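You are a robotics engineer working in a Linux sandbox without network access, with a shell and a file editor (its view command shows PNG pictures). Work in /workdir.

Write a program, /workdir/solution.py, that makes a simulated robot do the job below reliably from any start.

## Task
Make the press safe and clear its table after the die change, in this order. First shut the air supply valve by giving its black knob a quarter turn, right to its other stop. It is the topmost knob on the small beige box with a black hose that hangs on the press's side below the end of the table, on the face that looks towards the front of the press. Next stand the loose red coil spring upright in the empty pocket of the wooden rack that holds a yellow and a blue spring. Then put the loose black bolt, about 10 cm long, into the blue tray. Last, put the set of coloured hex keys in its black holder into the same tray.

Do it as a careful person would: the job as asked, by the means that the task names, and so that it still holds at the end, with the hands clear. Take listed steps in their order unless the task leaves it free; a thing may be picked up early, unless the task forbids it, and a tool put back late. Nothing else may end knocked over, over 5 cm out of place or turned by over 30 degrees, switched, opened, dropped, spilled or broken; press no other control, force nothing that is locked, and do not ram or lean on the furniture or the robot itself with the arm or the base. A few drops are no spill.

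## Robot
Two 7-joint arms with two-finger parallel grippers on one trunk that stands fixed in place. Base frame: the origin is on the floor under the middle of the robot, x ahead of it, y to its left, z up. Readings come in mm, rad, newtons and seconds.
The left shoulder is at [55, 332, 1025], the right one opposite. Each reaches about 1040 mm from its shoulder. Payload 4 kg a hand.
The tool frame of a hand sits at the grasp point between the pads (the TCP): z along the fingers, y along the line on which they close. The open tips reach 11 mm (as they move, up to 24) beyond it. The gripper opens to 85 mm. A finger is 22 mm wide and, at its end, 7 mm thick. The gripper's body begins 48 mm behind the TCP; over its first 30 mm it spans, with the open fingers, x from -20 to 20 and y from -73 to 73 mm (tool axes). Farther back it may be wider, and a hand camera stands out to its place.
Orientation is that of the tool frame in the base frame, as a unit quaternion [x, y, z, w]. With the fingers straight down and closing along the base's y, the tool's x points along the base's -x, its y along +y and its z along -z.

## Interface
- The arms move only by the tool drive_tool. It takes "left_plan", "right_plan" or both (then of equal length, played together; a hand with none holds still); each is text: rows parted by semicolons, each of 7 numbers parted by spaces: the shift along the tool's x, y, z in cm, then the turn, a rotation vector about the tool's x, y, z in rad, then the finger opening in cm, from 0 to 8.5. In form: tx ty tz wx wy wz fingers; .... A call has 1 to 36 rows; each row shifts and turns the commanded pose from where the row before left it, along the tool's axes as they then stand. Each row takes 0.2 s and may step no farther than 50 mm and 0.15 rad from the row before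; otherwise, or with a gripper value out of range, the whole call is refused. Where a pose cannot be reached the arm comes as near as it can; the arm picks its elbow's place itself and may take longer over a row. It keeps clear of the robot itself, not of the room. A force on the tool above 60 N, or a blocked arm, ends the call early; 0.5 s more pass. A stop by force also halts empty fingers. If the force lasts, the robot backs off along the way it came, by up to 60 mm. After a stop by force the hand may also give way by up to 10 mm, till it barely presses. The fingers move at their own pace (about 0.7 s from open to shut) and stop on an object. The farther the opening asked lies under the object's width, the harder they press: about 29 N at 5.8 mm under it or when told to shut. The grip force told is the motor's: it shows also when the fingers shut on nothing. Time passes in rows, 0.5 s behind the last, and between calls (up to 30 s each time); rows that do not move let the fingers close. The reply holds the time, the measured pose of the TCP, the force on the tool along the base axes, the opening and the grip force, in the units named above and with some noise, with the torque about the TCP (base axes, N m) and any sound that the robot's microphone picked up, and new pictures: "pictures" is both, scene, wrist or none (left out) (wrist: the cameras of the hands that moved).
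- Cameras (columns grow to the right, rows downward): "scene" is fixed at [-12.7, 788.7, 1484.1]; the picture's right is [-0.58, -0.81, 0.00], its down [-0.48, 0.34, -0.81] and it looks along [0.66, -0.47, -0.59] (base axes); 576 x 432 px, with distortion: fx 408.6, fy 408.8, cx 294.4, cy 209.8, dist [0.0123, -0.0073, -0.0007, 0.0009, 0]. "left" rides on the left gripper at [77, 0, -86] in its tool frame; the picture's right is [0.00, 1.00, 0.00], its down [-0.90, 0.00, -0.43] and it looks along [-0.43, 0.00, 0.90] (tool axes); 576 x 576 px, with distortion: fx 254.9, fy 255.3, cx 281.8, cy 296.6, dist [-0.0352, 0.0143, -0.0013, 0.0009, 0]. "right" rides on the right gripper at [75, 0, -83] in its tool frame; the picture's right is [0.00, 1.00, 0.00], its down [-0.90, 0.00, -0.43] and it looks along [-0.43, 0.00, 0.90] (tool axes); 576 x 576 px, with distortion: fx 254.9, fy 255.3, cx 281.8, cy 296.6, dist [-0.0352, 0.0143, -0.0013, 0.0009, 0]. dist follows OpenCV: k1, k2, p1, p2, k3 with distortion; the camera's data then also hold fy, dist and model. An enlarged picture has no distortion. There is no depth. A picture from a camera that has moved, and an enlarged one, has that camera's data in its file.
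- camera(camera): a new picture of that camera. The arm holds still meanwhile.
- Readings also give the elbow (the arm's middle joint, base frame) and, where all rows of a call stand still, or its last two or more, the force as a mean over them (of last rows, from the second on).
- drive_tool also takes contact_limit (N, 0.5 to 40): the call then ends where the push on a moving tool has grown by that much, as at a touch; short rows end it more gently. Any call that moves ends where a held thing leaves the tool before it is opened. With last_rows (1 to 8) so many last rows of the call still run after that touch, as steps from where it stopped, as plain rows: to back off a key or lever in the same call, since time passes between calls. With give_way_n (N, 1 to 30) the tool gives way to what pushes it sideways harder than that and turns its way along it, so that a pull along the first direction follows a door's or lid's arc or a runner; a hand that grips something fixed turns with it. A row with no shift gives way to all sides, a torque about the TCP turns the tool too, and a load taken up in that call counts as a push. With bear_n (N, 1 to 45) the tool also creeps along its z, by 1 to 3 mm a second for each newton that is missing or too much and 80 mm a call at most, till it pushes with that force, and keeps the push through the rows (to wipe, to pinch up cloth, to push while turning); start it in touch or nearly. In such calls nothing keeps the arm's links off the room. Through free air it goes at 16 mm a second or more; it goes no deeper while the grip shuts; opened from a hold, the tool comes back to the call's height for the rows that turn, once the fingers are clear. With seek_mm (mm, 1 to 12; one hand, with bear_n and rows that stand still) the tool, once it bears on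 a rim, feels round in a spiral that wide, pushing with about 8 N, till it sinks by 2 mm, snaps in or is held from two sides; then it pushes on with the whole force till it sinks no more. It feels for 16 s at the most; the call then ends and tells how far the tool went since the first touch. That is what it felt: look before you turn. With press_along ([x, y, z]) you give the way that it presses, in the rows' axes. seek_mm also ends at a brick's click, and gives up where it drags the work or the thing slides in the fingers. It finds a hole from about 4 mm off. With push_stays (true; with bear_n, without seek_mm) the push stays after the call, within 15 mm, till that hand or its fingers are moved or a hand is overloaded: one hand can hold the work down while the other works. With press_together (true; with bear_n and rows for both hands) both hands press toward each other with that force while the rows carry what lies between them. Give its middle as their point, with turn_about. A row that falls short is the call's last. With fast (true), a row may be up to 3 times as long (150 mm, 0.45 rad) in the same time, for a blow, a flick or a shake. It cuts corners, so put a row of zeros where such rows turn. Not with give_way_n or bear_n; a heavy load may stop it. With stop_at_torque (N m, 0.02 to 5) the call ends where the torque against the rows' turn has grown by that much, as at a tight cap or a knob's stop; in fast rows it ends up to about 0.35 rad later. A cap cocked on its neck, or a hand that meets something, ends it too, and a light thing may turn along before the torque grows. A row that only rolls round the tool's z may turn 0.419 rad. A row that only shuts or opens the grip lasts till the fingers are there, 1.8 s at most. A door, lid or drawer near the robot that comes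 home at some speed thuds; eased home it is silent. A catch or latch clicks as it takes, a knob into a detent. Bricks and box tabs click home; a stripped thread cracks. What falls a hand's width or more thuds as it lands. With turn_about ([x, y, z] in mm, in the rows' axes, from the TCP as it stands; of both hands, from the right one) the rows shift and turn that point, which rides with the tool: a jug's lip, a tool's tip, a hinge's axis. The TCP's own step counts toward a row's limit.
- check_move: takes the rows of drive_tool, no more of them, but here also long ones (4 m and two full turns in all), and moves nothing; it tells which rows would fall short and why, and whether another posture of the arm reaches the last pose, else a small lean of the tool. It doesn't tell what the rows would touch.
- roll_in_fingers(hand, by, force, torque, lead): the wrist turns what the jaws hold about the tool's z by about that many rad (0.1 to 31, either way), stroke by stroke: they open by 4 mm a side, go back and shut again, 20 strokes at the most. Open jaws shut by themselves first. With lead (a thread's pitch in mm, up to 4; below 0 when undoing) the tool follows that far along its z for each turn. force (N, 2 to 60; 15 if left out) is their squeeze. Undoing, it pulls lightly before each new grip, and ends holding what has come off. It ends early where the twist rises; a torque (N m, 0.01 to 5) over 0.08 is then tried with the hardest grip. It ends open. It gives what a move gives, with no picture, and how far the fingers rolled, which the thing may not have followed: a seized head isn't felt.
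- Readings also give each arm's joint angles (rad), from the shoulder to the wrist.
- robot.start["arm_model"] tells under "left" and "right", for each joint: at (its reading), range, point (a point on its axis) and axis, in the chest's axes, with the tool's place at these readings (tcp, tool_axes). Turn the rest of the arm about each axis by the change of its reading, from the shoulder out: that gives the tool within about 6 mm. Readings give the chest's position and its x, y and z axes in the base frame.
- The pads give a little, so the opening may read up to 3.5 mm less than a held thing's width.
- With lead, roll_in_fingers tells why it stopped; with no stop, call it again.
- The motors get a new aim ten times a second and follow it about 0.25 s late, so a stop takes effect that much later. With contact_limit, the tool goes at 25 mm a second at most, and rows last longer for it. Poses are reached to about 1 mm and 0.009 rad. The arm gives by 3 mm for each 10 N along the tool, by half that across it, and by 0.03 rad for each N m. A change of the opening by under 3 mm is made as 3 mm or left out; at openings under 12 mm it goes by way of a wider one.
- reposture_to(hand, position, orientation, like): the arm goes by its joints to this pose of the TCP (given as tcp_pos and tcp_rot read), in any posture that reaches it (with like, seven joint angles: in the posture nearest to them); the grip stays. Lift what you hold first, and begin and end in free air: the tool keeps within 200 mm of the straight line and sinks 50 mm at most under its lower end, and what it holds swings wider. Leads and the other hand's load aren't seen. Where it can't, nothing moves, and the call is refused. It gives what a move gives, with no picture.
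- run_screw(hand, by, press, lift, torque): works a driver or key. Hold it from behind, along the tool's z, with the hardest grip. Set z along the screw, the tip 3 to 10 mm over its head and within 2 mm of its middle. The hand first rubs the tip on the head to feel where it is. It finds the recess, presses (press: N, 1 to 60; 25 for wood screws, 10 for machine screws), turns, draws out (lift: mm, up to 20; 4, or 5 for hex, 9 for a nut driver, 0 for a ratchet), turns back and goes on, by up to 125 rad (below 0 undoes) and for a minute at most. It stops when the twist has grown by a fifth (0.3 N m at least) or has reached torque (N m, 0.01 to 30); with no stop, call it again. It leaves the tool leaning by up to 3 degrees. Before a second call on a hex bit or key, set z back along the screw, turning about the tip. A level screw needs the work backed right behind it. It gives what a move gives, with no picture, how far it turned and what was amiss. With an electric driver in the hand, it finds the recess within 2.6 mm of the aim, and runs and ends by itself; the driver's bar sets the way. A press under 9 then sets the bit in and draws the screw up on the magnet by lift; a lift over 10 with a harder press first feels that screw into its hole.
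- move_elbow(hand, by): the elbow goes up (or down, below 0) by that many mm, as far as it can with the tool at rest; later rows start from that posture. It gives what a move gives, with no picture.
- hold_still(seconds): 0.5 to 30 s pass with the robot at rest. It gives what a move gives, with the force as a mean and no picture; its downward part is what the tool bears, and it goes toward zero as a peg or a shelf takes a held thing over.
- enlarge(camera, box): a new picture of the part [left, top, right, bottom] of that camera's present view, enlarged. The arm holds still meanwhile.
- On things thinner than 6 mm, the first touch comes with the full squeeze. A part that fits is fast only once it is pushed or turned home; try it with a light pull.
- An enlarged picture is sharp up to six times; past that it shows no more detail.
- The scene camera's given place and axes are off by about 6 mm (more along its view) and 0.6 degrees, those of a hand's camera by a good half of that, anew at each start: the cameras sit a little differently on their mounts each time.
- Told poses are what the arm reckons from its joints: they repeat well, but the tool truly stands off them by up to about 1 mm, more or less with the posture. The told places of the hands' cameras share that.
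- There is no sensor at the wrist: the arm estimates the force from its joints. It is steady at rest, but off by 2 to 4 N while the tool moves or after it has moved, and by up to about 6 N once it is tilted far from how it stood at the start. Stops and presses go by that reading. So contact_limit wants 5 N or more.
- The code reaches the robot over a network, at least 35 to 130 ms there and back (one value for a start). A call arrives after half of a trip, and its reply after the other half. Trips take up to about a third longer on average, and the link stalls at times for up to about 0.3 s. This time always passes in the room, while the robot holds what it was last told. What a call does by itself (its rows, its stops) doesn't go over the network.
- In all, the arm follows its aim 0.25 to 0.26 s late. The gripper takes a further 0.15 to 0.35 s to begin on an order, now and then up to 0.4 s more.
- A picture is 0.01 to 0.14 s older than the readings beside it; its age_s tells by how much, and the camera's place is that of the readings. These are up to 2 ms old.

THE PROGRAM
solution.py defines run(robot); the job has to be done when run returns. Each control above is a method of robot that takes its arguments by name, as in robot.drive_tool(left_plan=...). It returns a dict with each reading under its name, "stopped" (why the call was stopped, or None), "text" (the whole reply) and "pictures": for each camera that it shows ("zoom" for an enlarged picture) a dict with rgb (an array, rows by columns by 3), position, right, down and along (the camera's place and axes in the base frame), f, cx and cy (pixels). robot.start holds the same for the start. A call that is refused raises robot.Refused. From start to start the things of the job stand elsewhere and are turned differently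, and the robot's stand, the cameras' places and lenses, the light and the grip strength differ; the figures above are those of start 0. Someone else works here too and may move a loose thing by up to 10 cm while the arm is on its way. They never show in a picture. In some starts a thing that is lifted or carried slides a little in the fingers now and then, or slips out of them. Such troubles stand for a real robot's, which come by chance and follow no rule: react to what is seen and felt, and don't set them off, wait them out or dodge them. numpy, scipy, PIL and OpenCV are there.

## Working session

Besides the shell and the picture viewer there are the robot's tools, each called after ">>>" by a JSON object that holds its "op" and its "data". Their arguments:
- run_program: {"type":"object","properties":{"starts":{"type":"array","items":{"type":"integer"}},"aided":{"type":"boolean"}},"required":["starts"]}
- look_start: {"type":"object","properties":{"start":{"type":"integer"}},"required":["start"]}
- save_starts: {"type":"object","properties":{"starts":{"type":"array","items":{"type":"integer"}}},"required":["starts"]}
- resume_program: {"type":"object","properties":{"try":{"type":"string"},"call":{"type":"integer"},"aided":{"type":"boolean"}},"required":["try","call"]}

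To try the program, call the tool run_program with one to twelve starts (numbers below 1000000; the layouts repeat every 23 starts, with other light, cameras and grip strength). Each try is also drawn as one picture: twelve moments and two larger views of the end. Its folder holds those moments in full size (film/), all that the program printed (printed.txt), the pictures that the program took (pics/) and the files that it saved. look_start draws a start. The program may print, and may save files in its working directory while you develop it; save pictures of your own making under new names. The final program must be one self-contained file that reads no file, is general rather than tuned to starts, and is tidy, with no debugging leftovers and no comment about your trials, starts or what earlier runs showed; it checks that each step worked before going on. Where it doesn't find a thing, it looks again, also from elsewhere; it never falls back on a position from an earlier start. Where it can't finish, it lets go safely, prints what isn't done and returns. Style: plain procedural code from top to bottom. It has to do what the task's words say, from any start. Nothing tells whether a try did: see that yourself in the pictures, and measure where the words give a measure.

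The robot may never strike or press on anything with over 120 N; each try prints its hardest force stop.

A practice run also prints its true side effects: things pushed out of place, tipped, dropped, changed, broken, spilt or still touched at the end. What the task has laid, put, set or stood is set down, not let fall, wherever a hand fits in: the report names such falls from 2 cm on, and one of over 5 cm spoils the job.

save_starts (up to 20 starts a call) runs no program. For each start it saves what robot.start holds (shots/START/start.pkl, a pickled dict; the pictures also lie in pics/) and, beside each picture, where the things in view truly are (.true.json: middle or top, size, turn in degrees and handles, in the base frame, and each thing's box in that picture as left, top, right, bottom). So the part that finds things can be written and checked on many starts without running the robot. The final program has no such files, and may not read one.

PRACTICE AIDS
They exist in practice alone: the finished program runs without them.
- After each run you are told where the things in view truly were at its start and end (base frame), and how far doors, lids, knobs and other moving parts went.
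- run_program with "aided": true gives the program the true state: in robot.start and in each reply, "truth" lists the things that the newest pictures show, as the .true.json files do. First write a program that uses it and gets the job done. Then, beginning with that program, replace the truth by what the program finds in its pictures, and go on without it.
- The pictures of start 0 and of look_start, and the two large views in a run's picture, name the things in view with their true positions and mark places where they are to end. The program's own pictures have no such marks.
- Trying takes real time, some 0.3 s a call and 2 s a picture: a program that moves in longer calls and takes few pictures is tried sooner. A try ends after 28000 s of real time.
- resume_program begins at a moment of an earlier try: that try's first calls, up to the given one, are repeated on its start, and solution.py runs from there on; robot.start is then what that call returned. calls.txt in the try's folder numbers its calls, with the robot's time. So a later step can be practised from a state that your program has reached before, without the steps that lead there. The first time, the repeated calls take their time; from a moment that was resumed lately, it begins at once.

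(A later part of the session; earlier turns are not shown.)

```bash
cd /workdir/dev; cat parts/p4_steps.py
```

```text
# ---------------------------------------------------------------- looking round

def overlook(spot, length):
    """A view of a spot on the table from as steeply above as a hand can get, or None."""
    hands = sorted(HANDS, key=lambda hand: np.linalg.norm(spot - shoulder(hand)))
    for tilt, hand in product(np.radians(np.arange(20, 61, 5)), hands):
        x, y, _ = spot - shoulder(hand)
        pose = make_pose(spot, pointing(np.arctan2(y, x), tilt)) @ shift(-77, 0, 86 - length)
        if stretch(hand, pose) < 700 and balls_gap(pose, hand_balls(85), room_solids())[0] > 50:
            joints = best_posture(hand, [pose, pose], room_solids())
            if joints is not None:
                bring(hand, joints, 85)
                return look(hand)
    return None


def apart(name, a, b):
    """How far the points of a thing lie apart in two poses, at most."""
    points = thing_balls(name)[:, :3] if name != "rack" else [(-POCKET_PITCH, 0, 0), (POCKET_PITCH, 0, 0)]
    return np.linalg.norm(apply(a, points) - apply(b, points), axis=1).max()


def renew(name, pose):
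    """Keep a new pose for a thing; what lies in the tray goes along with the tray."""
    things = state.things
    for rider in riders(things) if name == "tray" else ():
        things[rider] = pose @ np.linalg.inv(things[name]) @ things[rider]
    things[name] = pose
    if name in state.fallen:
        state.fallen[name] = middle(name, pose)
        if pose[2, 2] > 0.99:
            del state.fallen[name]


def doubt(name):
    """Reckon with a thing having fallen over near its last place."""
    if name in ODD_RESTS and name in state.things:
        state.fallen[name] = middle(name, state.things[name])


def sight(name, view):
    """A thing's pose, or None. One that turns up in a new place, cut off by the picture, is looked at once more."""
    known = state.things.get(name)
    seen = locate(name, view, known)
    if seen is None or (known is not None and apart(name, seen, known) <= MOVED):
        return seen
    _, share = agreement(view, thing_outline(name), seen, 1.5)
    better = overlook(middle(name, seen), 430) if share < 0.9 else None
    again = better and locate(name, better, seen if known is None else known)
    return seen if again is None else again


def take_stock(needed):
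    """Look over the table for the loose things, and from other places while a needed or unknown one does not show."""
    things, missing = state.things, ["rack", "tray", "spring", "keys", "bolt"]
    spots = [(apply(state.press, (x, y, TABLE_Z)), length) for x, y, length in VANTAGES]
    spots[1:1] = [(place, 260) for name, place in state.fallen.items() if name in needed]
    for count, (spot, length) in enumerate(spots):
        view = overlook(spot, length)
        for name in list(missing) if view else ():
            if count > 2:
                doubt(name)
            seen = sight(name, view)
            if name in riders(things) and (seen is None or not in_tray(name, {**things, name: seen})):
                seen = things[name]
            if seen is not None:
                missing.remove(name)
                if name not in things or apart(name, seen, things[name]) > MOVED:
                    renew(name, seen)
        if all(name in things and name not in needed for name in missing):
            return
    if set(missing) & set(needed):
        raise Trouble("could not find the " + " and the ".join(name for name in missing if name in needed))


def survey():
    """Calibrate the hands' cameras and find the press, looking farther to the sides if need be."""
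    for hand in HANDS:
        park(hand)
        set_fingers(hand, 85)
    views = calibrate("left") + calibrate("right")
    state.press = find_press(views)
    if state.press is None:
        state.press = find_press([glance(view, (0.2, pan, 0)) for view, pan in zip(views, (0.3, -0.3, 0.3, -0.3))])
    if state.press is None:
        raise Trouble("could not find the press's table")


# ---------------------------------------------------------------- handling

def close_in(plan):
    """Bring the hand near to a thing, looking at it on the way. False if it is not where the plan has it."""
    name, hand, things = plan.name, plan.hand, state.things
    planned = things[name]
    bring(hand, plan.joints, plan.open)
    for back in (HOVER, NEAR):
        drive(hand, [backed(things[name] @ plan.before, back)], step=25)
        seen = locate(name, look(hand), things[name])
        if seen is None:
            state.tried.append(planned @ plan.before)
        else:
            renew(name, seen)
        if seen is None or apart(name, seen, planned) > MOVED:
            doubt(name)
            drive(hand, [backed(planned @ plan.before, HOVER)], step=25)
            return False
    return True


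def holds(plan):
    """Whether the thing is between the fingers; where these do not press, they are shut again first."""
    if state.reading[plan.hand + "_gripper_force"] < 8:
        set_fingers(plan.hand, 0)
    return abs(opening(plan.hand) - plan.shut) < min(12, plan.shut - 1)


def grasp(plan):
    """Go the last bit and shut the fingers. False if something was in the way or they hold nothing."""
    if drive(plan.hand, [state.things[plan.name] @ plan.before], step=10, contact_limit=10):
        return False
    set_fingers(plan.hand, 0)
    return holds(plan)


def lower(hand, place):
    """Let the tool down on a place until it meets something. Gives how far above the place it stopped."""
    if not drive(hand, [shift(z=10) @ place], step=10, contact_limit=8):
        drive(hand, [shift(z=-10) @ place], step=2, contact_limit=6)
    return tool_pose(hand)[2, 3] - place[2, 3]


def seen_past_load(plan, anchor):
    """The pose of the rack or the tray that the hand is over, or None."""
    held = thing_solids(plan.name, tool_pose(plan.hand) @ np.linalg.inv(plan.after))
    return locate(anchor, behind(look(plan.hand), held), state.things[anchor])


def set_down(plan, anchor):
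    """Lower the held thing on its goal, which goes with the anchor. False, with the hand up, where it won't go."""
    name, hand, things, goal, over = plan.name, plan.hand, state.things, plan.goal, tool_pose(plan.hand)
    if anchor:
        planned, seen = things[anchor], seen_past_load(plan, anchor)
        if seen is None:
            drive(hand, [backed(over, 100)], step=25)
            seen = seen_past_load(plan, anchor)
            drive(hand, [over], step=25)
        if seen is None:
            state.tried.append(goal @ plan.after)
        else:
            renew(anchor, seen)
        if seen is None or apart(anchor, seen, planned) > MOVED:
            return False
        goal = seen @ np.linalg.inv(planned) @ goal
    for x, y in NUDGES if anchor == "rack" else NUDGES[:1]:
        place = make_pose(state.press[:3, :3] @ (x, y, 0)) @ goal @ plan.after
        drive(hand, [at_height(place, tool_pose(hand)[2, 3])], step=10)
        if lower(hand, place) < (20 if anchor == "rack" else 30) or not holds(plan):
            things[name] = goal
            return True
        drive(hand, [shift(z=8) @ tool_pose(hand)])
    state.tried.append(goal @ plan.after)
    drive(hand, [at_height(tool_pose(hand), plan.height)], step=20)
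    return False


def carry(plan):
    """Lift the held thing, take it over to its goal and set it down; failing that, set it down where it was."""
    hand, pick, origin = plan.hand, tool_pose(plan.hand), state.things[plan.name]
    after = {**state.things, plan.name: plan.goal}
    anchor = "rack" if plan.name == "spring" and in_pocket(after) else "tray" if plan.name in riders(after) else None
    stop = (drive(hand, [at_height(pick, plan.height)], step=20)
            or drive(hand, [at_height(plan.goal @ plan.after, plan.height)], step=30))
    if holds(plan) and (stop or not set_down(plan, anchor)) and holds(plan):
        drive(hand, [at_height(pick, plan.height)], step=30)
        if holds(plan):
            lower(hand, pick)
    if not holds(plan):
        state.things[plan.name] = make_pose((tool_pose(hand) - pick)[:3, 3] * (1, 1, 0)) @ origin


def slide(plan):
    """Draw the held tray over the table bit by bit, tipped back so that its front does not catch in the slots.
    Where it catches all the same, which holds the hand back and prises the fingers apart, it is left a bit short."""
    hand, width = plan.hand, opening(plan.hand)
    reached = tool_pose(hand) @ np.linalg.inv(plan.after)
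    way = np.concatenate([[reached], between([reached, plan.goal], 20, 0.1)])
    ahead = unit((plan.goal - reached)[:3, 3] * (1, 1, 0))
    rears = make_pose(way[:, :3, 3] - np.outer(np.abs(ahead @ way[:, :3, :2]) @ (TRAY_SIZE[:2] / 2 - 12), ahead))
    asked, *tools = rears @ twist(TRAY_TIP * np.cross(ahead, (0, 0, 1))) @ np.linalg.inv(rears) @ way @ plan.after
    drive(hand, [asked], swing=0.03)
    for pose, tool in zip(way[1:], tools):
        stop = drive(hand, [tool], step=7, swing=0.03, origin=asked, contact_limit=12)
        asked = tool_pose(hand) if stop else tool
        if stop or np.hypot(*(tool - tool_pose(hand))[:2, 3]) > 4 or opening(hand) > width + 3:
            state.tried.append(reached @ plan.before)
            break
        reached = pose
    renew("tray", make_pose((*reached[:2, 3], TABLE_Z), turn("z", heading(reached))))
    drive(hand, [state.things["tray"] @ plan.after], step=7, swing=0.03, origin=asked, contact_limit=15)


def drag(plan):
    """Put the fingertips on top of a thing and draw it along."""
    hand, start = plan.hand, state.things[plan.name] @ plan.before
    state.tried.append(start)
    set_fingers(hand, plan.shut)
    if not drive(hand, [shift(z=14) @ start], step=10, contact_limit=10) and abs(lower(hand, start)) < 8:
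        goal = at_height(plan.goal @ plan.before, tool_pose(hand)[2, 3])
        drive(hand, [goal], step=4, swing=0.04, bear_n=10, press_along=(-start[2, :3]).tolist())
        state.things[plan.name] = plan.goal


def perform(plan):
    """Carry out a plan, leave the hand clear and see where the thing has got to."""
    name, hand, things = plan.name, plan.hand, state.things
    if name == "tray" and state.tray_home is None:
        state.tray_home = things[name]
    if plan.after is None:
        drag(plan)
    elif grasp(plan):
        (slide if name == "tray" else carry)(plan)
    else:
        state.tried.append(things[name] @ plan.before)
    if plan.after is not None and state.width[hand] == 0 and opening(hand) > 1:
        set_fingers(hand, opening(hand) + RELEASE)
    drive(hand, [backed(tool_pose(hand), 90)], step=25)
    set_fingers(hand, 85)
    doubt(name)
    seen = locate(name, look(hand), things[name])
    if seen is not None:
        renew(name, seen)
    elif name != "tray":
        del things[name]


def work(needed, done, choose):
    """Make the chosen moves, looking over the table between them, until the step is seen to be done."""
    take_stock(needed)
    state.tried = []
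    for attempt in range(ATTEMPTS):
        if done(state.things):
            return
        state.tolerated = EASY + attempt / 2
        plan = choose(state.things)
        if not plan:
            raise Trouble("no hand can reach it")
        before = state.things[plan.name]
        if close_in(plan):
            perform(plan)
        elif state.things[plan.name] is not before:
            continue
        if not (all(name in state.things for name in needed) and done(state.things)):
            take_stock(needed)
    if not done(state.things):
        raise Trouble("too many attempts failed")


# ---------------------------------------------------------------- the job

def turn_knob(hand, grip):
    """Roll the gripped knob until its stop is felt."""
    for _ in range(4):
        rolled = -heading(np.linalg.inv(grip) @ tool_pose(hand))
        stop = drive(hand, [grip @ spin("z", -min(max(rolled + 0.2, 1.75), 2.0))], swing=0.05, stop_at_torque=0.5)
        rolled = -heading(np.linalg.inv(grip) @ tool_pose(hand))
        if stop and rolled > KNOB_OPEN - KNOB_SHUT:
            return


def shut_valve():
    """Turn the knob to its other stop, and see from its pointer that it stands there."""
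    survey()
    take_stock(())
    knob = state.press @ shift(z=KNOB_Z)
    hand, lean, joints = plan_valve(knob)
    bring(hand, joints, 35)
    start, turned = tool_pose(hand), False
    for back in (HOVER, NEAR, 80, NEAR, 100, NEAR, 70, NEAR):
        drive(hand, [knob_grip(knob, KNOB_OPEN, lean) @ shift(z=-back)], 35, step=25)
        seen = find_knob(look(hand), knob)
        if seen is None:
            continue
        knob, angle = seen
        if turned and abs(angle - KNOB_SHUT) < np.radians(5):
            drive(hand, [start], step=25)
            return
        grip = knob_grip(knob, angle, lean)
        if back == NEAR and not drive(hand, [grip @ shift(z=-25), grip], step=10, contact_limit=10):
            if set_fingers(hand, 11) > 12:
                turn_knob(hand, knob_grip(knob, KNOB_OPEN, lean))
                turned = True
            set_fingers(hand, 35)
        if back == NEAR:
            drive(hand, [tool_pose(hand) @ shift(z=-NEAR)], step=25)
    drive(hand, [start], step=25)
    raise Trouble("the knob was not seen at its other stop")


def rack_spring():
    work(("rack", "spring"), in_pocket, plan_spring)


def put_in_tray(name):
    work(("tray", name), partial(in_tray, name), partial(plan_into_tray, name))


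def tray_is_back(things):
    return apart("tray", things["tray"], state.tray_home) < 30


def put_tray_back():
    if state.tray_home is not None:
        work(("tray",), tray_is_back, plan_tray_back)


def let_go():
    """Set down what a hand may still hold, where it is, and open the fingers."""
    for hand in HANDS:
        if state.width[hand] == 0 and opening(hand) > 1:
            drive(hand, [at_height(tool_pose(hand), TABLE_Z + 15)], step=10, contact_limit=8)
        if state.width[hand] < opening(hand) - 1:
            set_fingers(hand, opening(hand) + RELEASE)
            drive(hand, [tool_pose(hand) @ shift(z=-90)], step=25)


def clear_hands():
    for hand in HANDS:
        park(hand)


def try_step(what, step):
    """Do a step. Where it cannot be done, say so, let go and give False."""
    try:
        step()
    except (Trouble, state.robot.Refused) as trouble:
        print(f"Not done: {what} ({trouble}).")
        let_go()
        return False
    return True


def run(robot):
    begin(robot)
    going = True
    for what, step in (("shutting the air valve", shut_valve),
                       ("standing the red spring in the rack", rack_spring),
                       ("putting the bolt into the tray", partial(put_in_tray, "bolt")),
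                       ("putting the hex keys into the tray", partial(put_in_tray, "keys"))):
        if going:
            going = try_step(what, step)
        else:
            print(f"Not done: {what} (it has to wait for the step before).")
    try_step("sliding the tray back to its place", put_tray_back)
    try_step("taking the hands away", clear_hands)
```

```bash
cd /workdir/dev; ./final.sh; cat parts/p2a_core.py parts/p2b_find.py
```

```text
# ---------------------------------------------------------------- outlines

def oblong(x, y, corner=0.0):
    """The corners of a rectangle with these half sizes, anticlockwise; rounded ones are given by three points."""
    angles = np.radians([a + 90 * k for k in range(4) for a in ((0, 45, 90) if corner else (45,))])
    signs = np.repeat([(1, 1), (-1, 1), (-1, -1), (1, -1)], 3 if corner else 1, 0)
    return signs * (x - corner, y - corner) + corner * turn("z", angles)[:, :2, 0]


def circle(radius):
    return radius * turn("z", np.arange(12) * np.pi / 6)[:, :2, 0]


def raised(ring, z):
    return np.column_stack([ring, np.full(len(ring), z)])


def edges(starts, ends, left, right, layer, weight, spacing):
    """Rows of samples along edges: place, stride, the normals of the faces to the left and right, layer and weight."""
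    rows = []
    for a, b, first, second in zip(starts, ends, *np.broadcast_arrays(left, right, starts)[:2]):
        count = max(1, round(np.linalg.norm(b - a) / spacing))
        rows += [np.r_[a + (b - a) * (k + 0.5) / count, (b - a) / count, first, second, LAYERS.index(layer), weight]
                 for k in range(count)]
    return np.array(rows)


def patch(ring, z, layer, weight=1.0, spacing=12.0):
    """The outline of a level patch that is stronger in a layer than its surroundings (weaker, for a weight below 0)."""
    corners = raised(ring, z)
    return edges(corners, np.roll(corners, -1, 0), (0, 0, 1), (0, 0, 0), layer, weight, spacing)


def prism(ring, z0, z1, layer, weight=1.0, spacing=12.0, top=None):
    """The outline of an upright body, from whichever side it is seen."""
    low, high = raised(ring, z0), raised(ring if top is None else top, z1)
    next_low, next_high = np.roll(low, -1, 0), np.roll(high, -1, 0)
    sides = np.cross(next_low - low, high - low)
    return np.vstack([edges(high, next_high, (0, 0, 1), sides, layer, weight, spacing),
                      edges(next_low, low, (0, 0, -1), sides, layer, weight, spacing),
                      edges(next_low, next_high, sides, np.roll(sides, -1, 0), layer, weight, spacing)])


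def bar(ring, z0, z1, layer):
    """The outline of a bar along x that is packed between others, so that only its top and its ends show."""
    low, high, ends = raised(ring, z0), raised(ring, z1), np.outer((0, -1, 0, 1), (1, 0, 0))
    return np.vstack([edges(high, np.roll(high, -1, 0), (0, 0, 1), ends, layer, 1, 6),
                      edges(low[[2, 0]], low[[1, 3]], (0, 0, 0), ends[1::2], layer, 1, 6)])


def placed(pose, outline):
    vectors = outline[:, 3:12].reshape(-1, 3) @ pose[:3, :3].T
    return np.hstack([apply(pose, outline[:, :3]), vectors.reshape(-1, 9), outline[:, 12:]])


# ---------------------------------------------------------------- pictures

def colour_layers(rgb):
    """How light, and how much of each telling colour, every pixel is."""
    logs = np.log(cv2.GaussianBlur(rgb.astype(np.float32), (0, 0), 0.6) + 6)
    a, b = logs[..., 0] - logs[..., 1], logs[..., 2] - logs[..., 1]
    red, blue = np.clip([(a + b / 2 - 0.2) / 0.5, (b - a - 0.4) / 0.55], 0, 1)
    warm, yellow = np.clip([(a - b + 0.1) / 0.5, (-b - 1.5 * a - 0.2) / 0.3], 0, 1)
    light = 1.5 * logs.mean(2)
    steel = light + 3 * np.clip(b - a, -0.1, 0.4)
    return np.array([light, light, steel, red, blue, warm * (1 - red), yellow], np.float32)


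def roughness(light, plain):
    """How many sharp edges there are round each pixel, within the part of a picture that should be plain."""
    slope = np.hypot(*np.gradient(light))
    grain = np.median(slope[plain]) if plain.any() else 0
    return cv2.GaussianBlur(np.clip((slope - 2.5 * grain) / 0.12, 0, 1) * plain, (0, 0), 1.0).astype(np.float32)


def project(view, points):
    """The pixels and the depths of points in the camera's frame."""
    depth = np.maximum(points[..., 2], 1)
    return points[..., :2] / depth[..., None] * view.focal + view.centre, depth


def rays(view, pixels):
    """The points at unit depth in the camera's frame that show at these pixels."""
    return np.concatenate([(pixels - view.centre) / view.focal, np.ones(pixels.shape[:-1] + (1,))], -1)


def make_view(hand, picture):
    """A picture with its camera, its layers, and for each pixel the depth up to which the sight is clear."""
    focal = np.array([picture["f"], picture.get("fy", picture["f"])])
    centre = np.array([picture["cx"], picture["cy"]])
    lens = np.vstack([np.column_stack([np.diag(focal), centre]), (0, 0, 1)])
    rgb = cv2.undistort(picture["rgb"], lens, np.array(picture.get("dist", np.zeros(5)), float))
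    axes = np.transpose([picture[axis] for axis in ("right", "down", "along")])
    camera = make_pose(picture["position"], axes) @ state.mount[hand]
    view = SimpleNamespace(hand=hand, tool=tool_pose(hand), camera=camera, focal=focal, centre=centre, rgb=rgb,
                           layers=colour_layers(rgb), clear=np.full(rgb.shape[:2], 1e5, np.float32), benefit=0.12)
    balls = hand_balls(opening(hand))
    surface = unit(np.array([corner for corner in product((-1, 0, 1), repeat=3) if any(corner)]))
    for *place, radius in balls[(balls[:, 0] < 30) & (balls[:, 2] > -100)]:
        pixels, _ = project(view, apply(np.linalg.inv(camera) @ view.tool, place + radius * surface))
        cv2.fillConvexPoly(view.clear, cv2.convexHull(pixels.clip(-3000, 3000).astype(np.int32)), 0)
    return view


def look(hand):
    return make_view(hand, call("camera", camera=hand)["pictures"][hand])


def behind(view, solids):
    """The view with what lies behind these solids marked as hidden."""
    rows, columns = view.clear.shape
    sight = rays(view, np.dstack(np.meshgrid(np.arange(1, columns, 3), np.arange(1, rows, 3))))
    clear = view.clear.copy()
    for pose, half, _ in solids:
        eye = np.linalg.inv(pose) @ view.camera
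        crossings = (np.stack([-half, half]) - eye[:3, 3])[:, None, None] / (sight @ eye[:3, :3].T + 1e-9)
        enter, leave = crossings.min(0).max(-1), crossings.max(0).min(-1)
        depth = np.where((enter < leave) & (enter > 0), enter + 4, 1e5).astype(np.float32)
        clear = np.minimum(clear, cv2.resize(depth, (columns, rows), interpolation=cv2.INTER_NEAREST))
    return SimpleNamespace(**{**vars(view), "clear": clear})


def covered(view, solids):
    """The pixels at which one of these solids is in sight."""
    return behind(view, solids).clear < view.clear


def agreement(view, outline, poses, reach):
    """For each pose: how well the picture shows the outline's edges that are in sight, and what share of them is.
    The two sides of an edge are compared at reach (mm) from it."""
    seen = np.linalg.inv(view.camera) @ poses.reshape(-1, 4, 4)
    rows, columns = view.clear.shape
    blur = 0.5 * reach * view.focal[0] / np.median(np.linalg.norm(seen[:, :3, 3], axis=1))
    layers = np.vstack([cv2.GaussianBlur(layer, (0, 0), blur) if blur > 0.7 else layer for layer in view.layers])
    point, stride, left, right, layer, weight = np.split(outline, (3, 6, 9, 12, 13), 1)
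    results = []
    for part in np.array_split(seen, 1 + len(seen) * len(outline) // 400000):
        eye = np.linalg.inv(part)[:, :3, 3]
        side = 1 * (eye @ left.T > np.sum(left * point, 1)) - (eye @ right.T > np.sum(right * point, 1))
        pixel, depth = project(view, apply(part, point))
        along = project(view, apply(part, point + stride / 10))[0] - pixel
        length = np.hypot(along[..., 0], along[..., 1]) + 1e-9
        step = along[..., ::-1] * (1, -1) * (np.maximum(reach * view.focal[0] / depth, 1.2) / length)[..., None]
        probes = np.clip([pixel + step, pixel - step], 0, (columns - 1, rows - 1)) + layer * (0, rows)
        inner, outer = (cv2.remap(layers, probe, None, cv2.INTER_LINEAR) for probe in probes.astype(np.float32))
        contrast = (inner - outer) * side * np.sign(weight.T)
        contrast = np.where(layer.T == LAYERS.index("either"), np.abs(contrast), contrast)
        visible = cv2.remap(view.clear, pixel.astype(np.float32), None, cv2.INTER_NEAREST) > depth
        share = np.abs(side * weight.T) * length * depth
        share *= visible / (share.sum(1, keepdims=True) + 1e-9)
        quality = np.sum(share * contrast / (np.abs(contrast) + FAINT), 1) / (share.sum(1) + 1e-9)
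        results.append([quality, share.sum(1)])
    return np.hstack(results).reshape(2, *poses.shape[:-2])


def merit(views, outline, poses, reach):
    """One figure for the agreement in all views, in which hidden edges get some benefit of the doubt."""
    results = [(*agreement(view, outline, poses, reach), view.benefit) for view in views]
    return np.mean([quality * share + benefit * (1 - share) for quality, share, benefit in results], 0)


def fit(views, outline, poses, freedom, reach, finest=0.8):
    """The pose, at or near one of those given, in which the outline agrees best with the views. Freedom tells how
    far it may shift along and turn about its own axes, for each mm of the search."""
    scores, kept = merit(views, outline[::1 + len(outline) // 70], poses, reach), []
    while len(kept) < 10 and np.isfinite(scores.max()):
        kept.append(poses[np.argmax(scores)])
        scores[np.linalg.norm((poses - kept[-1])[:, :3] * (40, 40, 40, 1), axis=(1, 2)) < 2.5 * reach] = -np.inf
    poses = np.array(kept)
    while reach > finest / 5:
        steps = state.random.normal(size=(len(poses), 40 + 200 // len(poses), 6)) * freedom * 0.6 * reach
        steps[:, 0] = 0
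        trials = poses[:, None] @ make_pose(steps[..., :3]) @ twist(steps[..., 3:])
        scores = merit(views, outline, trials, max(reach, finest))
        order = np.argsort(-scores.max(1))[:10 if reach > 3 * finest else 3 if reach > finest else 1]
        poses, reach = trials[order, scores[order].argmax(1)], 0.72 * reach
    return poses[0]


def place_error(view):
    """How the camera is shifted on its mount, going by the four holes in the knuckles of the open fingers."""
    holes = np.vstack([patch(circle(1.05) + (side * y, z), 0, "light", -1)
                       for side in (1, -1) for y, z in KNUCKLE_HOLES])
    plate = view.tool @ make_pose(KNUCKLE_PLATE, [(0, 0, 1), (1, 0, 0), (0, 1, 0)])
    view = SimpleNamespace(**{**vars(view), "clear": np.full_like(view.clear, 1e5), "benefit": 0.4})
    found = fit([view], holes, plate @ shift(*grid(*[np.arange(-12, 12.1, 0.8)] * 3)), (1, 1, 1, 0, 0, 0), 1.0, 0.3)
    return make_pose((plate - found)[:3, 3] @ view.camera[:3, :3] * (agreement(view, holes, found, 0.4)[0] > 0.4))


def aim_error(views):
    """How the camera is turned on its mount, from views between which it only turned about itself."""
    sift, pairs = cv2.SIFT_create(contrastThreshold=0.01), []
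    marks, looks = zip(*[sift.detectAndCompute(view.rgb, np.uint8(ndimage.minimum_filter(view.clear, 15) > 0))
                         for view in views])
    for a, b in combinations(range(len(views)), 2):
        pixels = [(marks[a][best.queryIdx].pt, marks[b][best.trainIdx].pt)
                  for best, second in cv2.BFMatcher().knnMatch(looks[a], looks[b], k=2)
                  if best.distance < 0.75 * second.distance]
        points = 900 * unit(rays(views[a], np.reshape(pixels, (-1, 2, 2))))
        pairs.append((views[a].camera, points[:, 0], views[b].camera, points[:, 1]))
    knuckles = make_pose(apply(np.linalg.inv(views[0].camera) @ views[0].tool, KNUCKLE_PLATE))

    def error(vector):
        return knuckles @ twist(vector) @ np.linalg.inv(knuckles)

    def misses(vector):
        gaps = [apply(a @ error(vector), p) - apply(b @ error(vector), q) for a, p, b, q in pairs]
        return np.r_[100 * vector, np.concatenate(gaps).ravel()]

    return error(optimize.least_squares(misses, np.zeros(3), loss="cauchy", f_scale=2, x_scale=0.01).x)


def glance(view, vector):
    """A new view, with the camera turned about itself from the given one."""
    drive(view.hand, [view.camera @ twist(vector) @ np.linalg.inv(view.camera) @ view.tool])
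    return look(view.hand)


def calibrate(hand):
    """Find how a hand's camera sits on its mount. Gives the two sideways views that were taken for that."""
    first = look(hand)
    state.mount[hand] = place_error(first)
    first.camera = first.camera @ state.mount[hand]
    views = [glance(first, (0, pan, 0.4)) for pan in (0.3, -0.3)]
    error = aim_error([first, *views])
    state.mount[hand] = state.mount[hand] @ error
    for view in views:
        view.camera = view.camera @ error
    return views


# ---------------------------------------------------------------- finding things

def thing_outline(name):
    """The edges by which a loose thing is known, in its own frame."""
    if name == "spring":
        return prism(circle(SPRING_RADIUS - 0.5), 2, SPRING_LENGTH - 1, "red", 1, 6)
    if name == "bolt":
        shank = prism(circle(BOLT_RADIUS - 0.5), HEAD_HEIGHT, BOLT_LENGTH - 8, "steel", -1, 7)
        return np.vstack([prism(oblong(20.5, 20.5), 0, 16, "steel", -1, 6), shank[shank[:, 5] > 0],
                          patch(circle(BOLT_RADIUS), BOLT_LENGTH - 2, "light", 1.5, 6)])
    if name == "keys":
        bars = [bar(oblong(length / 2, width / 2) + (length / 2 - 46.5, y), 13, 26.5, layer)
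                for length, width, y, layer in ((81, 10, -8.8, "warm"), (71, 5, -1, "blue"), (64, 6, 4.5, "light"))]
        return np.vstack([prism(oblong(51, 19.5), 0, KEYS_SIZE[2], "steel", -0.5, 9), *bars])
    if name == "rack":
        springs = [placed(shift(k * POCKET_PITCH), prism(circle(SPRING_RADIUS + 1), 50, 99, layer, 0.5 + 0.5 * k, 12))
                   for k, layer in enumerate(("blue", "yellow"))]
        pockets = [patch(oblong(22.5, 22.5) + (k * POCKET_PITCH, 0), RACK_SIZE[2], "light", -1, 9) for k in (-1, 0, 1)]
        return np.vstack([prism(oblong(99, 40), 0, RACK_SIZE[2], "warm", 1, 10, oblong(93.5, 41)), *springs, *pockets])
    return prism(oblong(76, 104, 5), 0, TRAY_SIZE[2], "blue", 1, 12, oblong(83.5, 113.5, 14.5))


def toppled_outline(name):
    """The edges by which the bolt or the keys are known when they do not show their usual face."""
    if name == "bolt":
        return np.vstack([prism(circle(BOLT_RADIUS + 1.5), HEAD_HEIGHT, BOLT_LENGTH + 1, "rough", 1, 7),
                          prism(circle(BOLT_RADIUS), HEAD_HEIGHT, BOLT_LENGTH, "either", 0.5, 7),
                          prism(oblong(HEAD_WIDTH / 2, HEAD_WIDTH / 2), 0, HEAD_HEIGHT, "steel", -0.6, 8)])
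    x, y, z = KEYS_SIZE / (2, 2, 1)
    return np.vstack([prism(oblong(x + 2, y + 2), -2, z + 2, "rough", 1, 9), prism(oblong(x, y), 0, z, "steel", -1, 9)])


def table_outline():
    """The slots and the rim of the press's table, in the press frame."""
    end, _, back, front = FURNITURE["table"][:4]
    slot = oblong(SLOT_WIDTH / 2, (front - back) / 2)
    slots = [patch(slot + (x, (front + back) / 2), TABLE_Z, "light", -1, 25) for x in SLOTS]
    rim = raised([(SLOTS[-1], front), (end, front), (end, back), (SLOTS[-1], back)], TABLE_Z)
    return np.vstack([*slots, edges(rim[:-1], rim[1:], (0, 0, 1), (0, 0, 0), "either", 1.5, 12)])


def rests(name, ways):
    """For ways of resting: the thing's pose on a level frame, and the points of it that are then sunk in a slot."""
    for axis, angle, height, alike, favour in ways:
        pose = shift(z=height) @ spin(axis, np.radians(angle)) @ shift(z=-HEIGHTS[name] / 2)
        balls = thing_balls(name) if angle else np.zeros((0, 4))
        centres = apply(pose, balls[:, :3])
        yield SimpleNamespace(pose=pose, alike=alike, favour=favour, sunk=centres[centres[:, 2] < balls[:, 3] - 4.5])


def ground(name, view, pitch):
    """A grid of the places in or near a view on which a thing could rest."""
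    x, y, z = grid(np.arange(200, 1500, pitch), np.arange(-1100, 1100, pitch), [TABLE_Z])
    places = np.column_stack([x, y, z])
    pixels, depth = project(view, apply(np.linalg.inv(view.camera), places))
    places = places[(depth > 30) & (np.abs(pixels - view.centre).max(1) < (1.2 + 12 * pitch / depth) * view.focal[0])]
    if state.press is not None:
        places = places[distance(places, box(state.press, (24, 640, -642, 198, 0, 1000))) < 10]
    if name in ("spring", "bolt", "keys") and "tray" in state.things:
        places[distance(places, thing_solids("tray", state.things["tray"])[-1]) < 1, 2] += TRAY_FLOOR
    if name == "spring" and "rack" in state.things:
        places[distance(places, post(pocket(state.things), 20, -50, 0)) < 0, 2] += POCKET_FLOOR
    return places


def search(name, view, ways, toppled, near=None):
    """For each way of resting: the merit of a thing's likeliest poses, which look alike, and those poses.
    They are sought close to a given pose; else everywhere, or round the place of its fall if it has toppled."""
    (pitch, lever), found = SEARCH_STEPS[name], []
    for rest in rests(name, ways):
        if near is None:
            places = ground(name, view, pitch)
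            places = places[np.linalg.norm(places - state.fallen[name], axis=1) < SCATTER] if toppled else places
            period = 2 * np.pi / rest.alike
            yaws = np.linspace(0, period, int(period * lever / pitch) + 1, endpoint=False)
            frames = make_pose(places[:, None], turn("z", yaws)).reshape(-1, 4, 4)
        else:
            frames = near @ np.linalg.inv(rest.pose) @ shift(*grid(*[(-pitch / 2, 0, pitch / 2)] * 2))
            frames = frames[(frames[:, 2, 2] > 0.999) & (frames[:, 2, 3] > TABLE_Z - 1)]
        if len(rest.sunk):
            across = apply(np.linalg.inv(state.press) @ frames, rest.sunk)[..., :1] - SLOTS
            frames = frames[np.abs(across).min(-1).max(-1) < 10]
        if len(frames):
            outline = placed(rest.pose, toppled_outline(name) if toppled else thing_outline(name))
            frame = fit([view], outline, frames, (1, 1, 0, 0, 0, 1 / lever), 0.55 * pitch, 1.0)
            poses = frame @ spin("z", np.arange(rest.alike) * 2 * np.pi / rest.alike) @ rest.pose
            found.append((merit([view], outline, frame, 1.5) + rest.favour, poses))
    return found


def view_for(name, view, toppled):
    """The view with all marked as hidden that hides a thing, or that it would not stand out against.
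    Within the tray, steel is also told from its ground by being less blue."""
    view = SimpleNamespace(**{**vars(view), "layers": view.layers.copy()})
    if "tray" in state.things:
        x, y, z = TRAY_SIZE / (2, 2, 1)
        inside = covered(view, [box(state.things["tray"], (-x - 5, x + 5, -y - 5, y + 5, 0, z))])
        view.layers[LAYERS.index("steel")] += 4 * inside * view.layers[LAYERS.index("blue")]
    skipped = [name, *(riders(state.things) if name == "tray" else ())]
    others = {other: thing_solids(other, pose) for other, pose in state.things.items() if other not in skipped}
    if name != "bolt" and not toppled:
        return behind(view, sum(others.values(), []))
    top, half = state.press @ shift(z=TABLE_Z), SLOT_WIDTH / 2
    dark = others.pop("keys", []) + [furniture(part) for part in ("clamp", "step block", "slot nut")]
    dark += [box(top, (x - half, x + half, -642, 199, -3, -3)) for x in SLOTS]
    if toppled:
        dark += others.pop("tray", [])[:4] + sum(others.values(), [])
    plain = ~covered(view, [(pose, size + 3, 0) for pose, size, _ in dark])
    view = behind(view, sum(others.values(), []))
    if toppled:
        plain = ndimage.minimum_filter(plain & covered(view, [box(top, (30, 640, -636, 193, -1, 0))]), 5)
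        view.layers = np.concatenate([view.layers, [roughness(view.layers[0], plain)]])
    view.clear *= plain
    return view


def locate(name, view, guess=None):
    """The pose of a loose thing in a view, or None. The nearer to where it is expected, the less evidence it takes."""
    rounds = [(USUAL_RESTS[name], False, EVIDENCE[name], CERTAIN)]
    if name == "spring" and name in state.fallen:
        rounds = [(USUAL_RESTS[name] + ODD_RESTS[name], False, EVIDENCE[name], 0.8)]
    elif name in state.fallen:
        rounds.append((ODD_RESTS[name], True, EVIDENCE["toppled"], CERTAIN))
        if guess is not None and guess[2, 2] < 0.99:
            rounds.insert(0, (ODD_RESTS[name], True, 0.5, CERTAIN))
    for ways, toppled, least, enough in rounds:
        masked, found = view_for(name, view, toppled), [(least, None)]
        if guess is not None:
            found += [(score + 0.07, poses) for score, poses in search(name, masked, ways, toppled, guess)]
        if found[-1][0] < enough:
            for score, poses in search(name, masked, ways, toppled):
                off = 0 if guess is None else np.linalg.norm(middle(name, poses[0]) - middle(name, guess))
                found.append((score - max(off - SCATTER, 0) / 2500, poses))
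        _, poses = max(found, key=lambda item: item[0])
        if poses is not None:
            return poses[0 if guess is None else np.argmin(np.linalg.norm(poses - guess, axis=(1, 2)))]
    return None


def find_press(views):
    """The press frame, or None. The rack shows where the table is; the table's slots and rim then give its pose."""
    outline = placed(np.linalg.inv(shift(*RACK_SPOT)), table_outline())
    for view in views:
        rack = locate("rack", view)
        if rack is not None:
            x, y, yaw = grid(np.arange(-90, 91, 15), np.arange(-120, 121, 15), np.radians(np.arange(-30, 31, 2)))
            found = fit(views, outline, rack @ shift(x, y) @ spin("z", yaw), (1, 1, 0, 0, 0, 1 / 400), 10, 2.0)
            if max(merit([view], outline, found, 3) for view in views) > 0.4:
                return found @ np.linalg.inv(shift(*RACK_SPOT))
    return None


def find_knob(view, guess):
    """The frame at the foot of the valve's knob, with the press's axes, and the angle of its pointer; or None."""
    face = spin("x", -np.pi / 2)
    plate = np.vstack([patch(oblong(40.8, 12.2) + (0.3, 55.7), 0, "light", 1, 6),
                       patch(circle(KNOB_RADIUS), 2, "light", -1, 6)])
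    pointer = patch(oblong(1, 9) - (0, 11.5), BLADE_FRONT, "light", 1, 2)
    offsets = shift(*grid(*[np.arange(-30, 31, 5)] * 3))
    foot = fit([view], plate, guess @ face @ offsets, (1, 1, 1, 0, 0, 0), 3.5, 0.8)
    turns = spin("z", np.radians(np.arange(-70, 71, 3)))
    knob = fit([view], pointer, foot @ turns, (0.3, 0.3, 0, 0, 0, 0.05), 1.2, 0.5)
    if min(merit([view], plate, foot, 1), merit([view], pointer, knob, 1)) < 0.3:
        return None
    return foot @ np.linalg.inv(face), -heading(np.linalg.inv(foot) @ knob)
```

```bash
cd /workdir/dev; cat parts/dbg.py exp5.py ed.py g1.py; ls ../runs | tail -20; ls ../runs/069_start2028; cat ../runs/069_start2028/calls.txt | cut -c1-200 | sed -n 60,215p
```

```text
# ---- development only
import json, time, pickle
np.set_printoptions(precision=2, suppress=True, linewidth=200)
NAMES={'die spring':'spring','short slot bolt':'bolt','parts tray':'tray','hex key set':'keys'}
TILT={}
def truth_things(truth):
    out={}
    for t in truth:
        if t['name'] in NAMES and NAMES[t['name']] not in out and 'foot_top_z' in t:
            c=np.array(t['centre'],float); c[2]=t['foot_top_z'][0]
            out[NAMES[t['name']]]=make_pose(c,turn('z',np.radians(t['yaw'])))
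            TILT[NAMES[t['name']]]=t
        if t['name']=='free spring pocket':
            out['rack']=make_pose(t['top'],turn('z',np.radians(t['yaw']-90)))@shift(POCKET_PITCH,0,-11)
    return out
def truth_press(truth):
    pk=[t for t in truth if t['name']=='free spring pocket'][0]
    R=turn('z',np.radians(pk['yaw']-90))
    return make_pose(np.array(pk['top'])-R@np.array([138.6,-310,911]),R)
def dlog(*a):
    if getattr(state,'ncall',0): print(*a,file=open('debug.txt','a'))
def note(p):
    if isinstance(p,SimpleNamespace):
        kind='drag' if p.after is None else 'move'
        tool=state.things[p.name]@p.before
        t=f"{kind}-{p.name}/{p.hand[0]}/c{p.cost:.0f}/t{np.degrees(np.arccos(-tool[2,2])):.0f}"
        print(t,end=' '); dlog('PLAN',t,'from',state.things[p.name][:3,3],'to',p.goal[:3,3])
    else: dlog('NOTE',p)
import sys
def find_tag():
    f=sys._getframe()
    while f:
        n,L=f.f_code.co_name,f.f_locals
        if n=='_close_in' or n=='close_in' and 'back' in L: return f"{L['name']} back {L['back']:.0f}"
        if n=='set_down': return L['name']+' over'
        if n=='carry': return L['plan'].name+' dropped'
        if n=='perform': return L['name']+' left'
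        if n=='sight': return 'again'
        if n=='take_stock': return 'stock'
        if n=='survey': return 'survey'
        if n=='shut_valve' and 'back' in L: return f"valve back {L['back']:.0f}"
        f=f.f_back
    return ''
_close_in=close_in
def close_in(plan):
    note(plan); return _close_in(plan)
_search=search
def search(*a,**k):
    r=_search(*a,**k); state.found=getattr(state,'found',[])+r; return r
_call=call
LOG=[]
def call(control,**a):
    try:
        r=_call(control,**a)
    except state.robot.Refused as e:
        print('REFUSED',control,e); dlog('REFUSED',control,e); raise
    if 'truth' in r: state.truth=r['truth']
    state.ncall=getattr(state,'ncall',0)+1
    if r.get('pictures'):
        state.tag=find_tag()
        LOG.append(dict(call=state.ncall,tag=getattr(state,'tag',''),truth=r.get('truth'),reading=dict(state.reading),time=r.get('time_s'),
             things=dict(state.things),mount=dict(state.mount),press=state.press,pictures={k:{a:b for a,b in v.items() if a!='rgb'} for k,v in r['pictures'].items()}))
        pickle.dump(LOG,open('log.pkl','wb'))
        dlog(f"  [{state.ncall}] picture",getattr(state,'tag',''),*[f"{k} {middle(k,v).round()} {np.degrees(heading(v)):.0f}" for k,v in truth_things(r.get('truth') or []).items() if k==getattr(state,'tag','').split(' ')[0]])
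    if r['stopped'] and 'left the tool' in r['stopped']: print('SLIP',end=' ')
    if control=='reposture_to' and r['stopped']: print('STOP',r['stopped'],tool_pose(a['hand'])[:3,3],a['position'])
    if control in('drive_tool','reposture_to'):
        h=a.get('hand') or ('left' if 'left_plan' in a else 'right')
        if control=='drive_tool' or r['stopped']:
            p=tool_pose(h)[:3,3]
            dlog(f"  [{state.ncall}] {r['time_s']:.1f} {control[:5]} {h[0]} {p.round(1)} w{opening(h)} g{r[h+'_gripper_force']} F{r[h+'_wrist_force']}",(r['stopped'] or '')[:90],r.get('sound','') or '')
    return r

_locate=locate
def locate(name,view,guess=None):
    state.found=[]; t=time.process_time(); r=_locate(name,view,guess)
    T=truth_things(getattr(state,'truth',None) or []).get(name); err=''
    if r is not None and T is not None:
        D=np.linalg.inv(T)@r; d=(middle(name,r)-middle(name,T))@T[:3,:3]; y=np.degrees(wrap(heading(D),{'spring':1e-6,'bolt':np.pi/2,'tray':np.pi}.get(name,2*np.pi)))
        tilt=TILT.get(name,{}).get('tilt',0)
        if tilt>8: d=middle(name,r)-TILT[name]['centre']; y=0
        err=f"err {d[0]:.1f} {d[1]:.1f} {d[2]:.1f} yaw {y:.1f}"+(' BAD' if np.linalg.norm(d)>10 or abs(y)>10 else '')+(f' tilt {tilt}' if tilt>8 else '')
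    dlog(f"     locate {name}",[round(float(s),2) for s,p in state.found if p is not None],None if r is None else (middle(name,r).round().tolist(),round(np.degrees(heading(r))),'up %.1f'%r[2,2]),err,'' if r is None or guess is None else 'moved %.0f'%apart(name,r,guess),'%.1fs'%(time.process_time()-t))
    return r
_find_press=find_press
def find_press(views):
    r=_find_press(views); state.ncall=getattr(state,'ncall',0)
    dlog('     press',None if r is None else (r[:2,3],np.degrees(heading(r)).round(2)),[] if r is None else [round(float(merit([v],placed(np.linalg.inv(shift(*RACK_SPOT)),table_outline()),r@shift(*RACK_SPOT),3)),2) for v in views],[(m[:3,3],np.degrees(Rotation.from_matrix(m[:3,:3]).as_rotvec())) for m in state.mount.values()])
    return r
_find_knob=find_knob
def find_knob(view,guess):
    global merit
    m=merit; got=[]
    def merit(views,o,p,reach):
        x=m(views,o,p,reach)
        if np.ndim(x)==0: got.append(round(float(x),2))
        return x
    r=_find_knob(view,guess); merit=m; dlog('     knob',None if r is None else (r[0][:3,3],np.degrees(r[1]).round(1)),got); return r

def run(robot):
    begin(robot); survey(); take_stock(())
    print([t for t in call('camera',camera='scene')['truth'] if t['name']=='hex key set'])
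    try_step('keys',partial(put_in_tray,'keys')); try_step('back',put_tray_back); clear_hands()
def sub(p,*pairs):
    s=open('/workdir/dev/parts/'+p).read()
    for a,b in pairs:
        assert s.count(a)==1,(p,a,s.count(a))
        s=s.replace(a,b)
    open('/workdir/dev/parts/'+p,'w').write(s)
from vs import *
import sys
# g1.py run call name [half]
run,name=sys.argv[1],sys.argv[2]; calls=[int(c) for c in sys.argv[3].split(',')]; half=int(sys.argv[4]) if len(sys.argv)>4 else None
ims=[];labs=[]
for e in entries('/workdir/runs/'+run):
    if e['call'] in calls:
        v=view_of(e); state.press=e['press']; state.things=dict(e['things']); state.fallen={}
        T=truth_of(e).get(name); m=view_for(name,v,False)
        print(e['call'],e['tag'],T is not None and agreement(m,thing_outline(name),T,1.5))
        ims.append(overlay(m,[(thing_outline(name),T,(0,255,0))] if T is not None else [],middle(name,T) if half else None,half,mask=True)); labs.append(f"{e['call']} {e['tag']}")
show(ims,min(3,len(ims)),labs)
068_start2020
068_start2021
068_start2022
068_start2023
069_start2024
069_start2025
069_start2026
069_start2027
069_start2028
069_start2029
069_start2030
069_start2031
069_start2032
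069_start2033
069_start2034
069_start2035
070_start2026
070_start2028
071_start2028
072_start2028
calls.txt
film
film.png
pics
printed.txt
solution.py
60 141.0 s drive_tool
61 144.9 s drive_tool
62 147.3 s drive_tool
63 148.4 s drive_tool
64 149.8 s drive_tool
65 151.2 s drive_tool
66 151.2 s camera
67 153.7 s reposture_to
68 153.7 s camera
69 158.6 s drive_tool
70 161.9 s reposture_to
71 162.7 s drive_tool
72 162.7 s camera
73 164.4 s drive_tool
74 164.5 s camera
75 167.3 s drive_tool
76 169.2 s drive_tool
77 170.6 s drive_tool
78 171.9 s drive_tool
79 173.5 s drive_tool
80 173.5 s camera
81 176.8 s reposture_to
82 176.8 s camera
83 181.8 s drive_tool
84 185.1 s reposture_to
85 185.8 s drive_tool
86 185.9 s camera
87 187.6 s drive_tool
88 187.7 s camera
89 190.7 s drive_tool
90 192.0 s drive_tool
91 193.8 s drive_tool
92 195.3 s drive_tool
93 196.9 s drive_tool
94 196.9 s camera
95 203.1 s reposture_to
96 203.1 s camera
97 206.0 s reposture_to
98 207.8 s reposture_to
99 209.2 s drive_tool
100 211.2 s reposture_to
101 213.3 s reposture_to
102 213.4 s camera
103 223.7 s reposture_to
104 225.6 s reposture_to
105 227.0 s drive_tool
106 228.8 s reposture_to
107 230.7 s reposture_to
108 232.6 s reposture_to
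109 233.3 s drive_tool
110 233.4 s camera
111 234.8 s drive_tool
112 242.8 s reposture_to
113 243.6 s drive_tool
114 243.6 s camera
115 245.6 s drive_tool
116 245.6 s camera
117 249.0 s drive_tool
118 250.8 s drive_tool
119 252.4 s drive_tool
120 255.3 s drive_tool
121 256.1 s drive_tool
122 259.4 s drive_tool
123 260.1 s drive_tool
124 261.3 s drive_tool
125 264.0 s drive_tool
126 267.2 s drive_tool
127 268.3 s drive_tool
128 269.8 s drive_tool
129 271.4 s drive_tool
130 271.4 s camera
131 274.6 s reposture_to
132 274.6 s camera
133 285.0 s drive_tool
134 286.9 s reposture_to
135 287.7 s drive_tool
136 287.7 s camera
137 289.9 s drive_tool
138 290.0 s camera
139 293.2 s drive_tool
140 295.3 s drive_tool
141 297.6 s drive_tool
142 299.5 s drive_tool
143 301.0 s drive_tool
144 304.8 s drive_tool
145 307.1 s drive_tool
146 308.3 s drive_tool
147 309.6 s drive_tool
148 311.2 s drive_tool
149 311.2 s camera
150 313.9 s reposture_to
151 314.0 s camera
152 334.9 s drive_tool
153 337.6 s reposture_to
154 338.4 s drive_tool
155 338.4 s camera
156 341.0 s drive_tool
157 341.1 s camera
158 344.8 s drive_tool
159 346.2 s drive_tool
160 347.3 s drive_tool
161 348.7 s drive_tool
162 350.3 s drive_tool
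163 351.8 s drive_tool
164 353.0 s drive_tool
165 354.3 s drive_tool
166 356.4 s drive_tool
167 357.6 s drive_tool
168 358.9 s drive_tool
169 360.2 s drive_tool
170 361.5 s drive_tool
171 362.5 s drive_tool
172 364.5 s drive_tool
173 365.8 s drive_tool
174 368.3 s drive_tool
175 368.4 s camera
176 371.0 s reposture_to
177 373.1 s reposture_to
178 373.2 s camera
179 380.6 s drive_tool
180 383.9 s reposture_to
181 384.7 s drive_tool
182 384.7 s camera
183 386.9 s drive_tool
184 386.9 s camera
185 390.0 s drive_tool
186 391.9 s drive_tool
187 393.4 s drive_tool
188 395.8 s drive_tool
189 395.9 s camera
190 399.1 s drive_tool
191 399.1 s camera
192 403.6 s drive_tool
193 405.9 s drive_tool
194 408.9 s drive_tool
195 410.9 s drive_tool
196 412.4 s drive_tool
197 413.7 s drive_tool
198 413.8 s camera
199 419.4 s reposture_to
200 419.4 s camera
201 424.7 s reposture_to
202 424.7 s camera
203 428.9 s reposture_to
204 429.0 s camera
205 432.9 s reposture_to
206 434.7 s reposture_to
207 436.8 s reposture_to
208 439.6 s reposture_to
209 439.6 s camera
210 443.6 s reposture_to
211 445.7 s reposture_to
212 448.6 s reposture_to
213 450.9 s reposture_to
214 450.9 s camera
215 453.8 s reposture_to
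```

```bash
cd /workdir/dev; cat ../runs/069_start2028/printed.txt | cut -c1-600; cat ../runs/071_start2028/printed.txt ../runs/072_start2028/printed.txt | cut -c1-600; cat exp4.py; grep -l "bolt.*tilt [89][0-9]" ../runs/*/debug.txt | head -30
```

```text
Not done: putting the bolt into the tray (could not find the tray).
Not done: putting the hex keys into the tray (it has to wait for the step before).
Not done: sliding the tray back to its place (could not find the tray).
[('short', [741.0, -168.0, 1004.0], 50.0, 87), ('parts', [750.0, 42.0, 937.0], 108.0, 0)]
{'right_tcp_pos': [748.2, -162.3, 1023.9], 'right_tcp_rot': [0.891, 0.338, 0.282, -0.106]}
[('short', [792.0, 71.0, 996.0], 74.0, 58), ('parts', [751.0, 165.0, 934.0], 100.0, 23)]
{'right_tcp_pos': [796.0, 76.1, 1025.1], 'right_tcp_rot': [0.873, 0.386, 0.274, -0.12]}

RUNS=[('060_start1051',94),('060_start1041',93),('060_start1043',98)]
def run(robot):
    global drag_touches, drag_tracks
    begin(robot); best=None
    for r,c in RUNS:
        for l in pickle.load(open(f'/workdir/runs/{r}/log.pkl','rb')):
            d=abs(l['call']-c)+sum(np.linalg.norm(np.array(l['reading'][h+'_tcp_pos'])-state.reading[h+'_tcp_pos']) for h in HANDS)
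            if best is None or d<best[0]: best=d,l,r
    _,l,r=best; print(r,l['call'])
    state.press,state.mount,state.things=l['press'],l['mount'],dict(l['things'])
    take_stock(('keys',))
    T,K=drag_touches,drag_tracks
    def rolled(name,pose,solids):
        for hand,width,tools,cost in T(name,pose,solids):
            if width==0: yield hand,width,tools,np.where(np.abs(tools[:,2,1])>0.1,cost,np.inf)
    def short(n):
        def f(name,things,solids):
            for moves,angle,cost in K(name,things,solids):
                length=np.linalg.norm((moves[-1]@things[name]-things[name])[:2,3])
                if abs(angle)>0.5 and (length<5 if n==0 else 20<length<55): yield moves,angle,cost
        return f
    for what,drag_touches,drag_tracks in (('rolled',rolled,K),('pure',T,short(0)),('short',T,short(1)),('pure',T,short(0))):
        state.tried=[]
        p=plan_drag('keys',state.things)
        if not p: print(what,'no plan'); continue
        a=state.things['keys']
        if close_in(p): perform(p)
        take_stock(('keys',)); b=state.things['keys']
        print(what,*[f"{x[:2,3].round()} {np.degrees(heading(x)):.0f} up{x[2,2]:.1f} |" for x in (a,p.goal,b)])
../runs/023_start72/debug.txt
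../runs/023_start76/debug.txt
../runs/023_start79/debug.txt
../runs/023_start81/debug.txt
```

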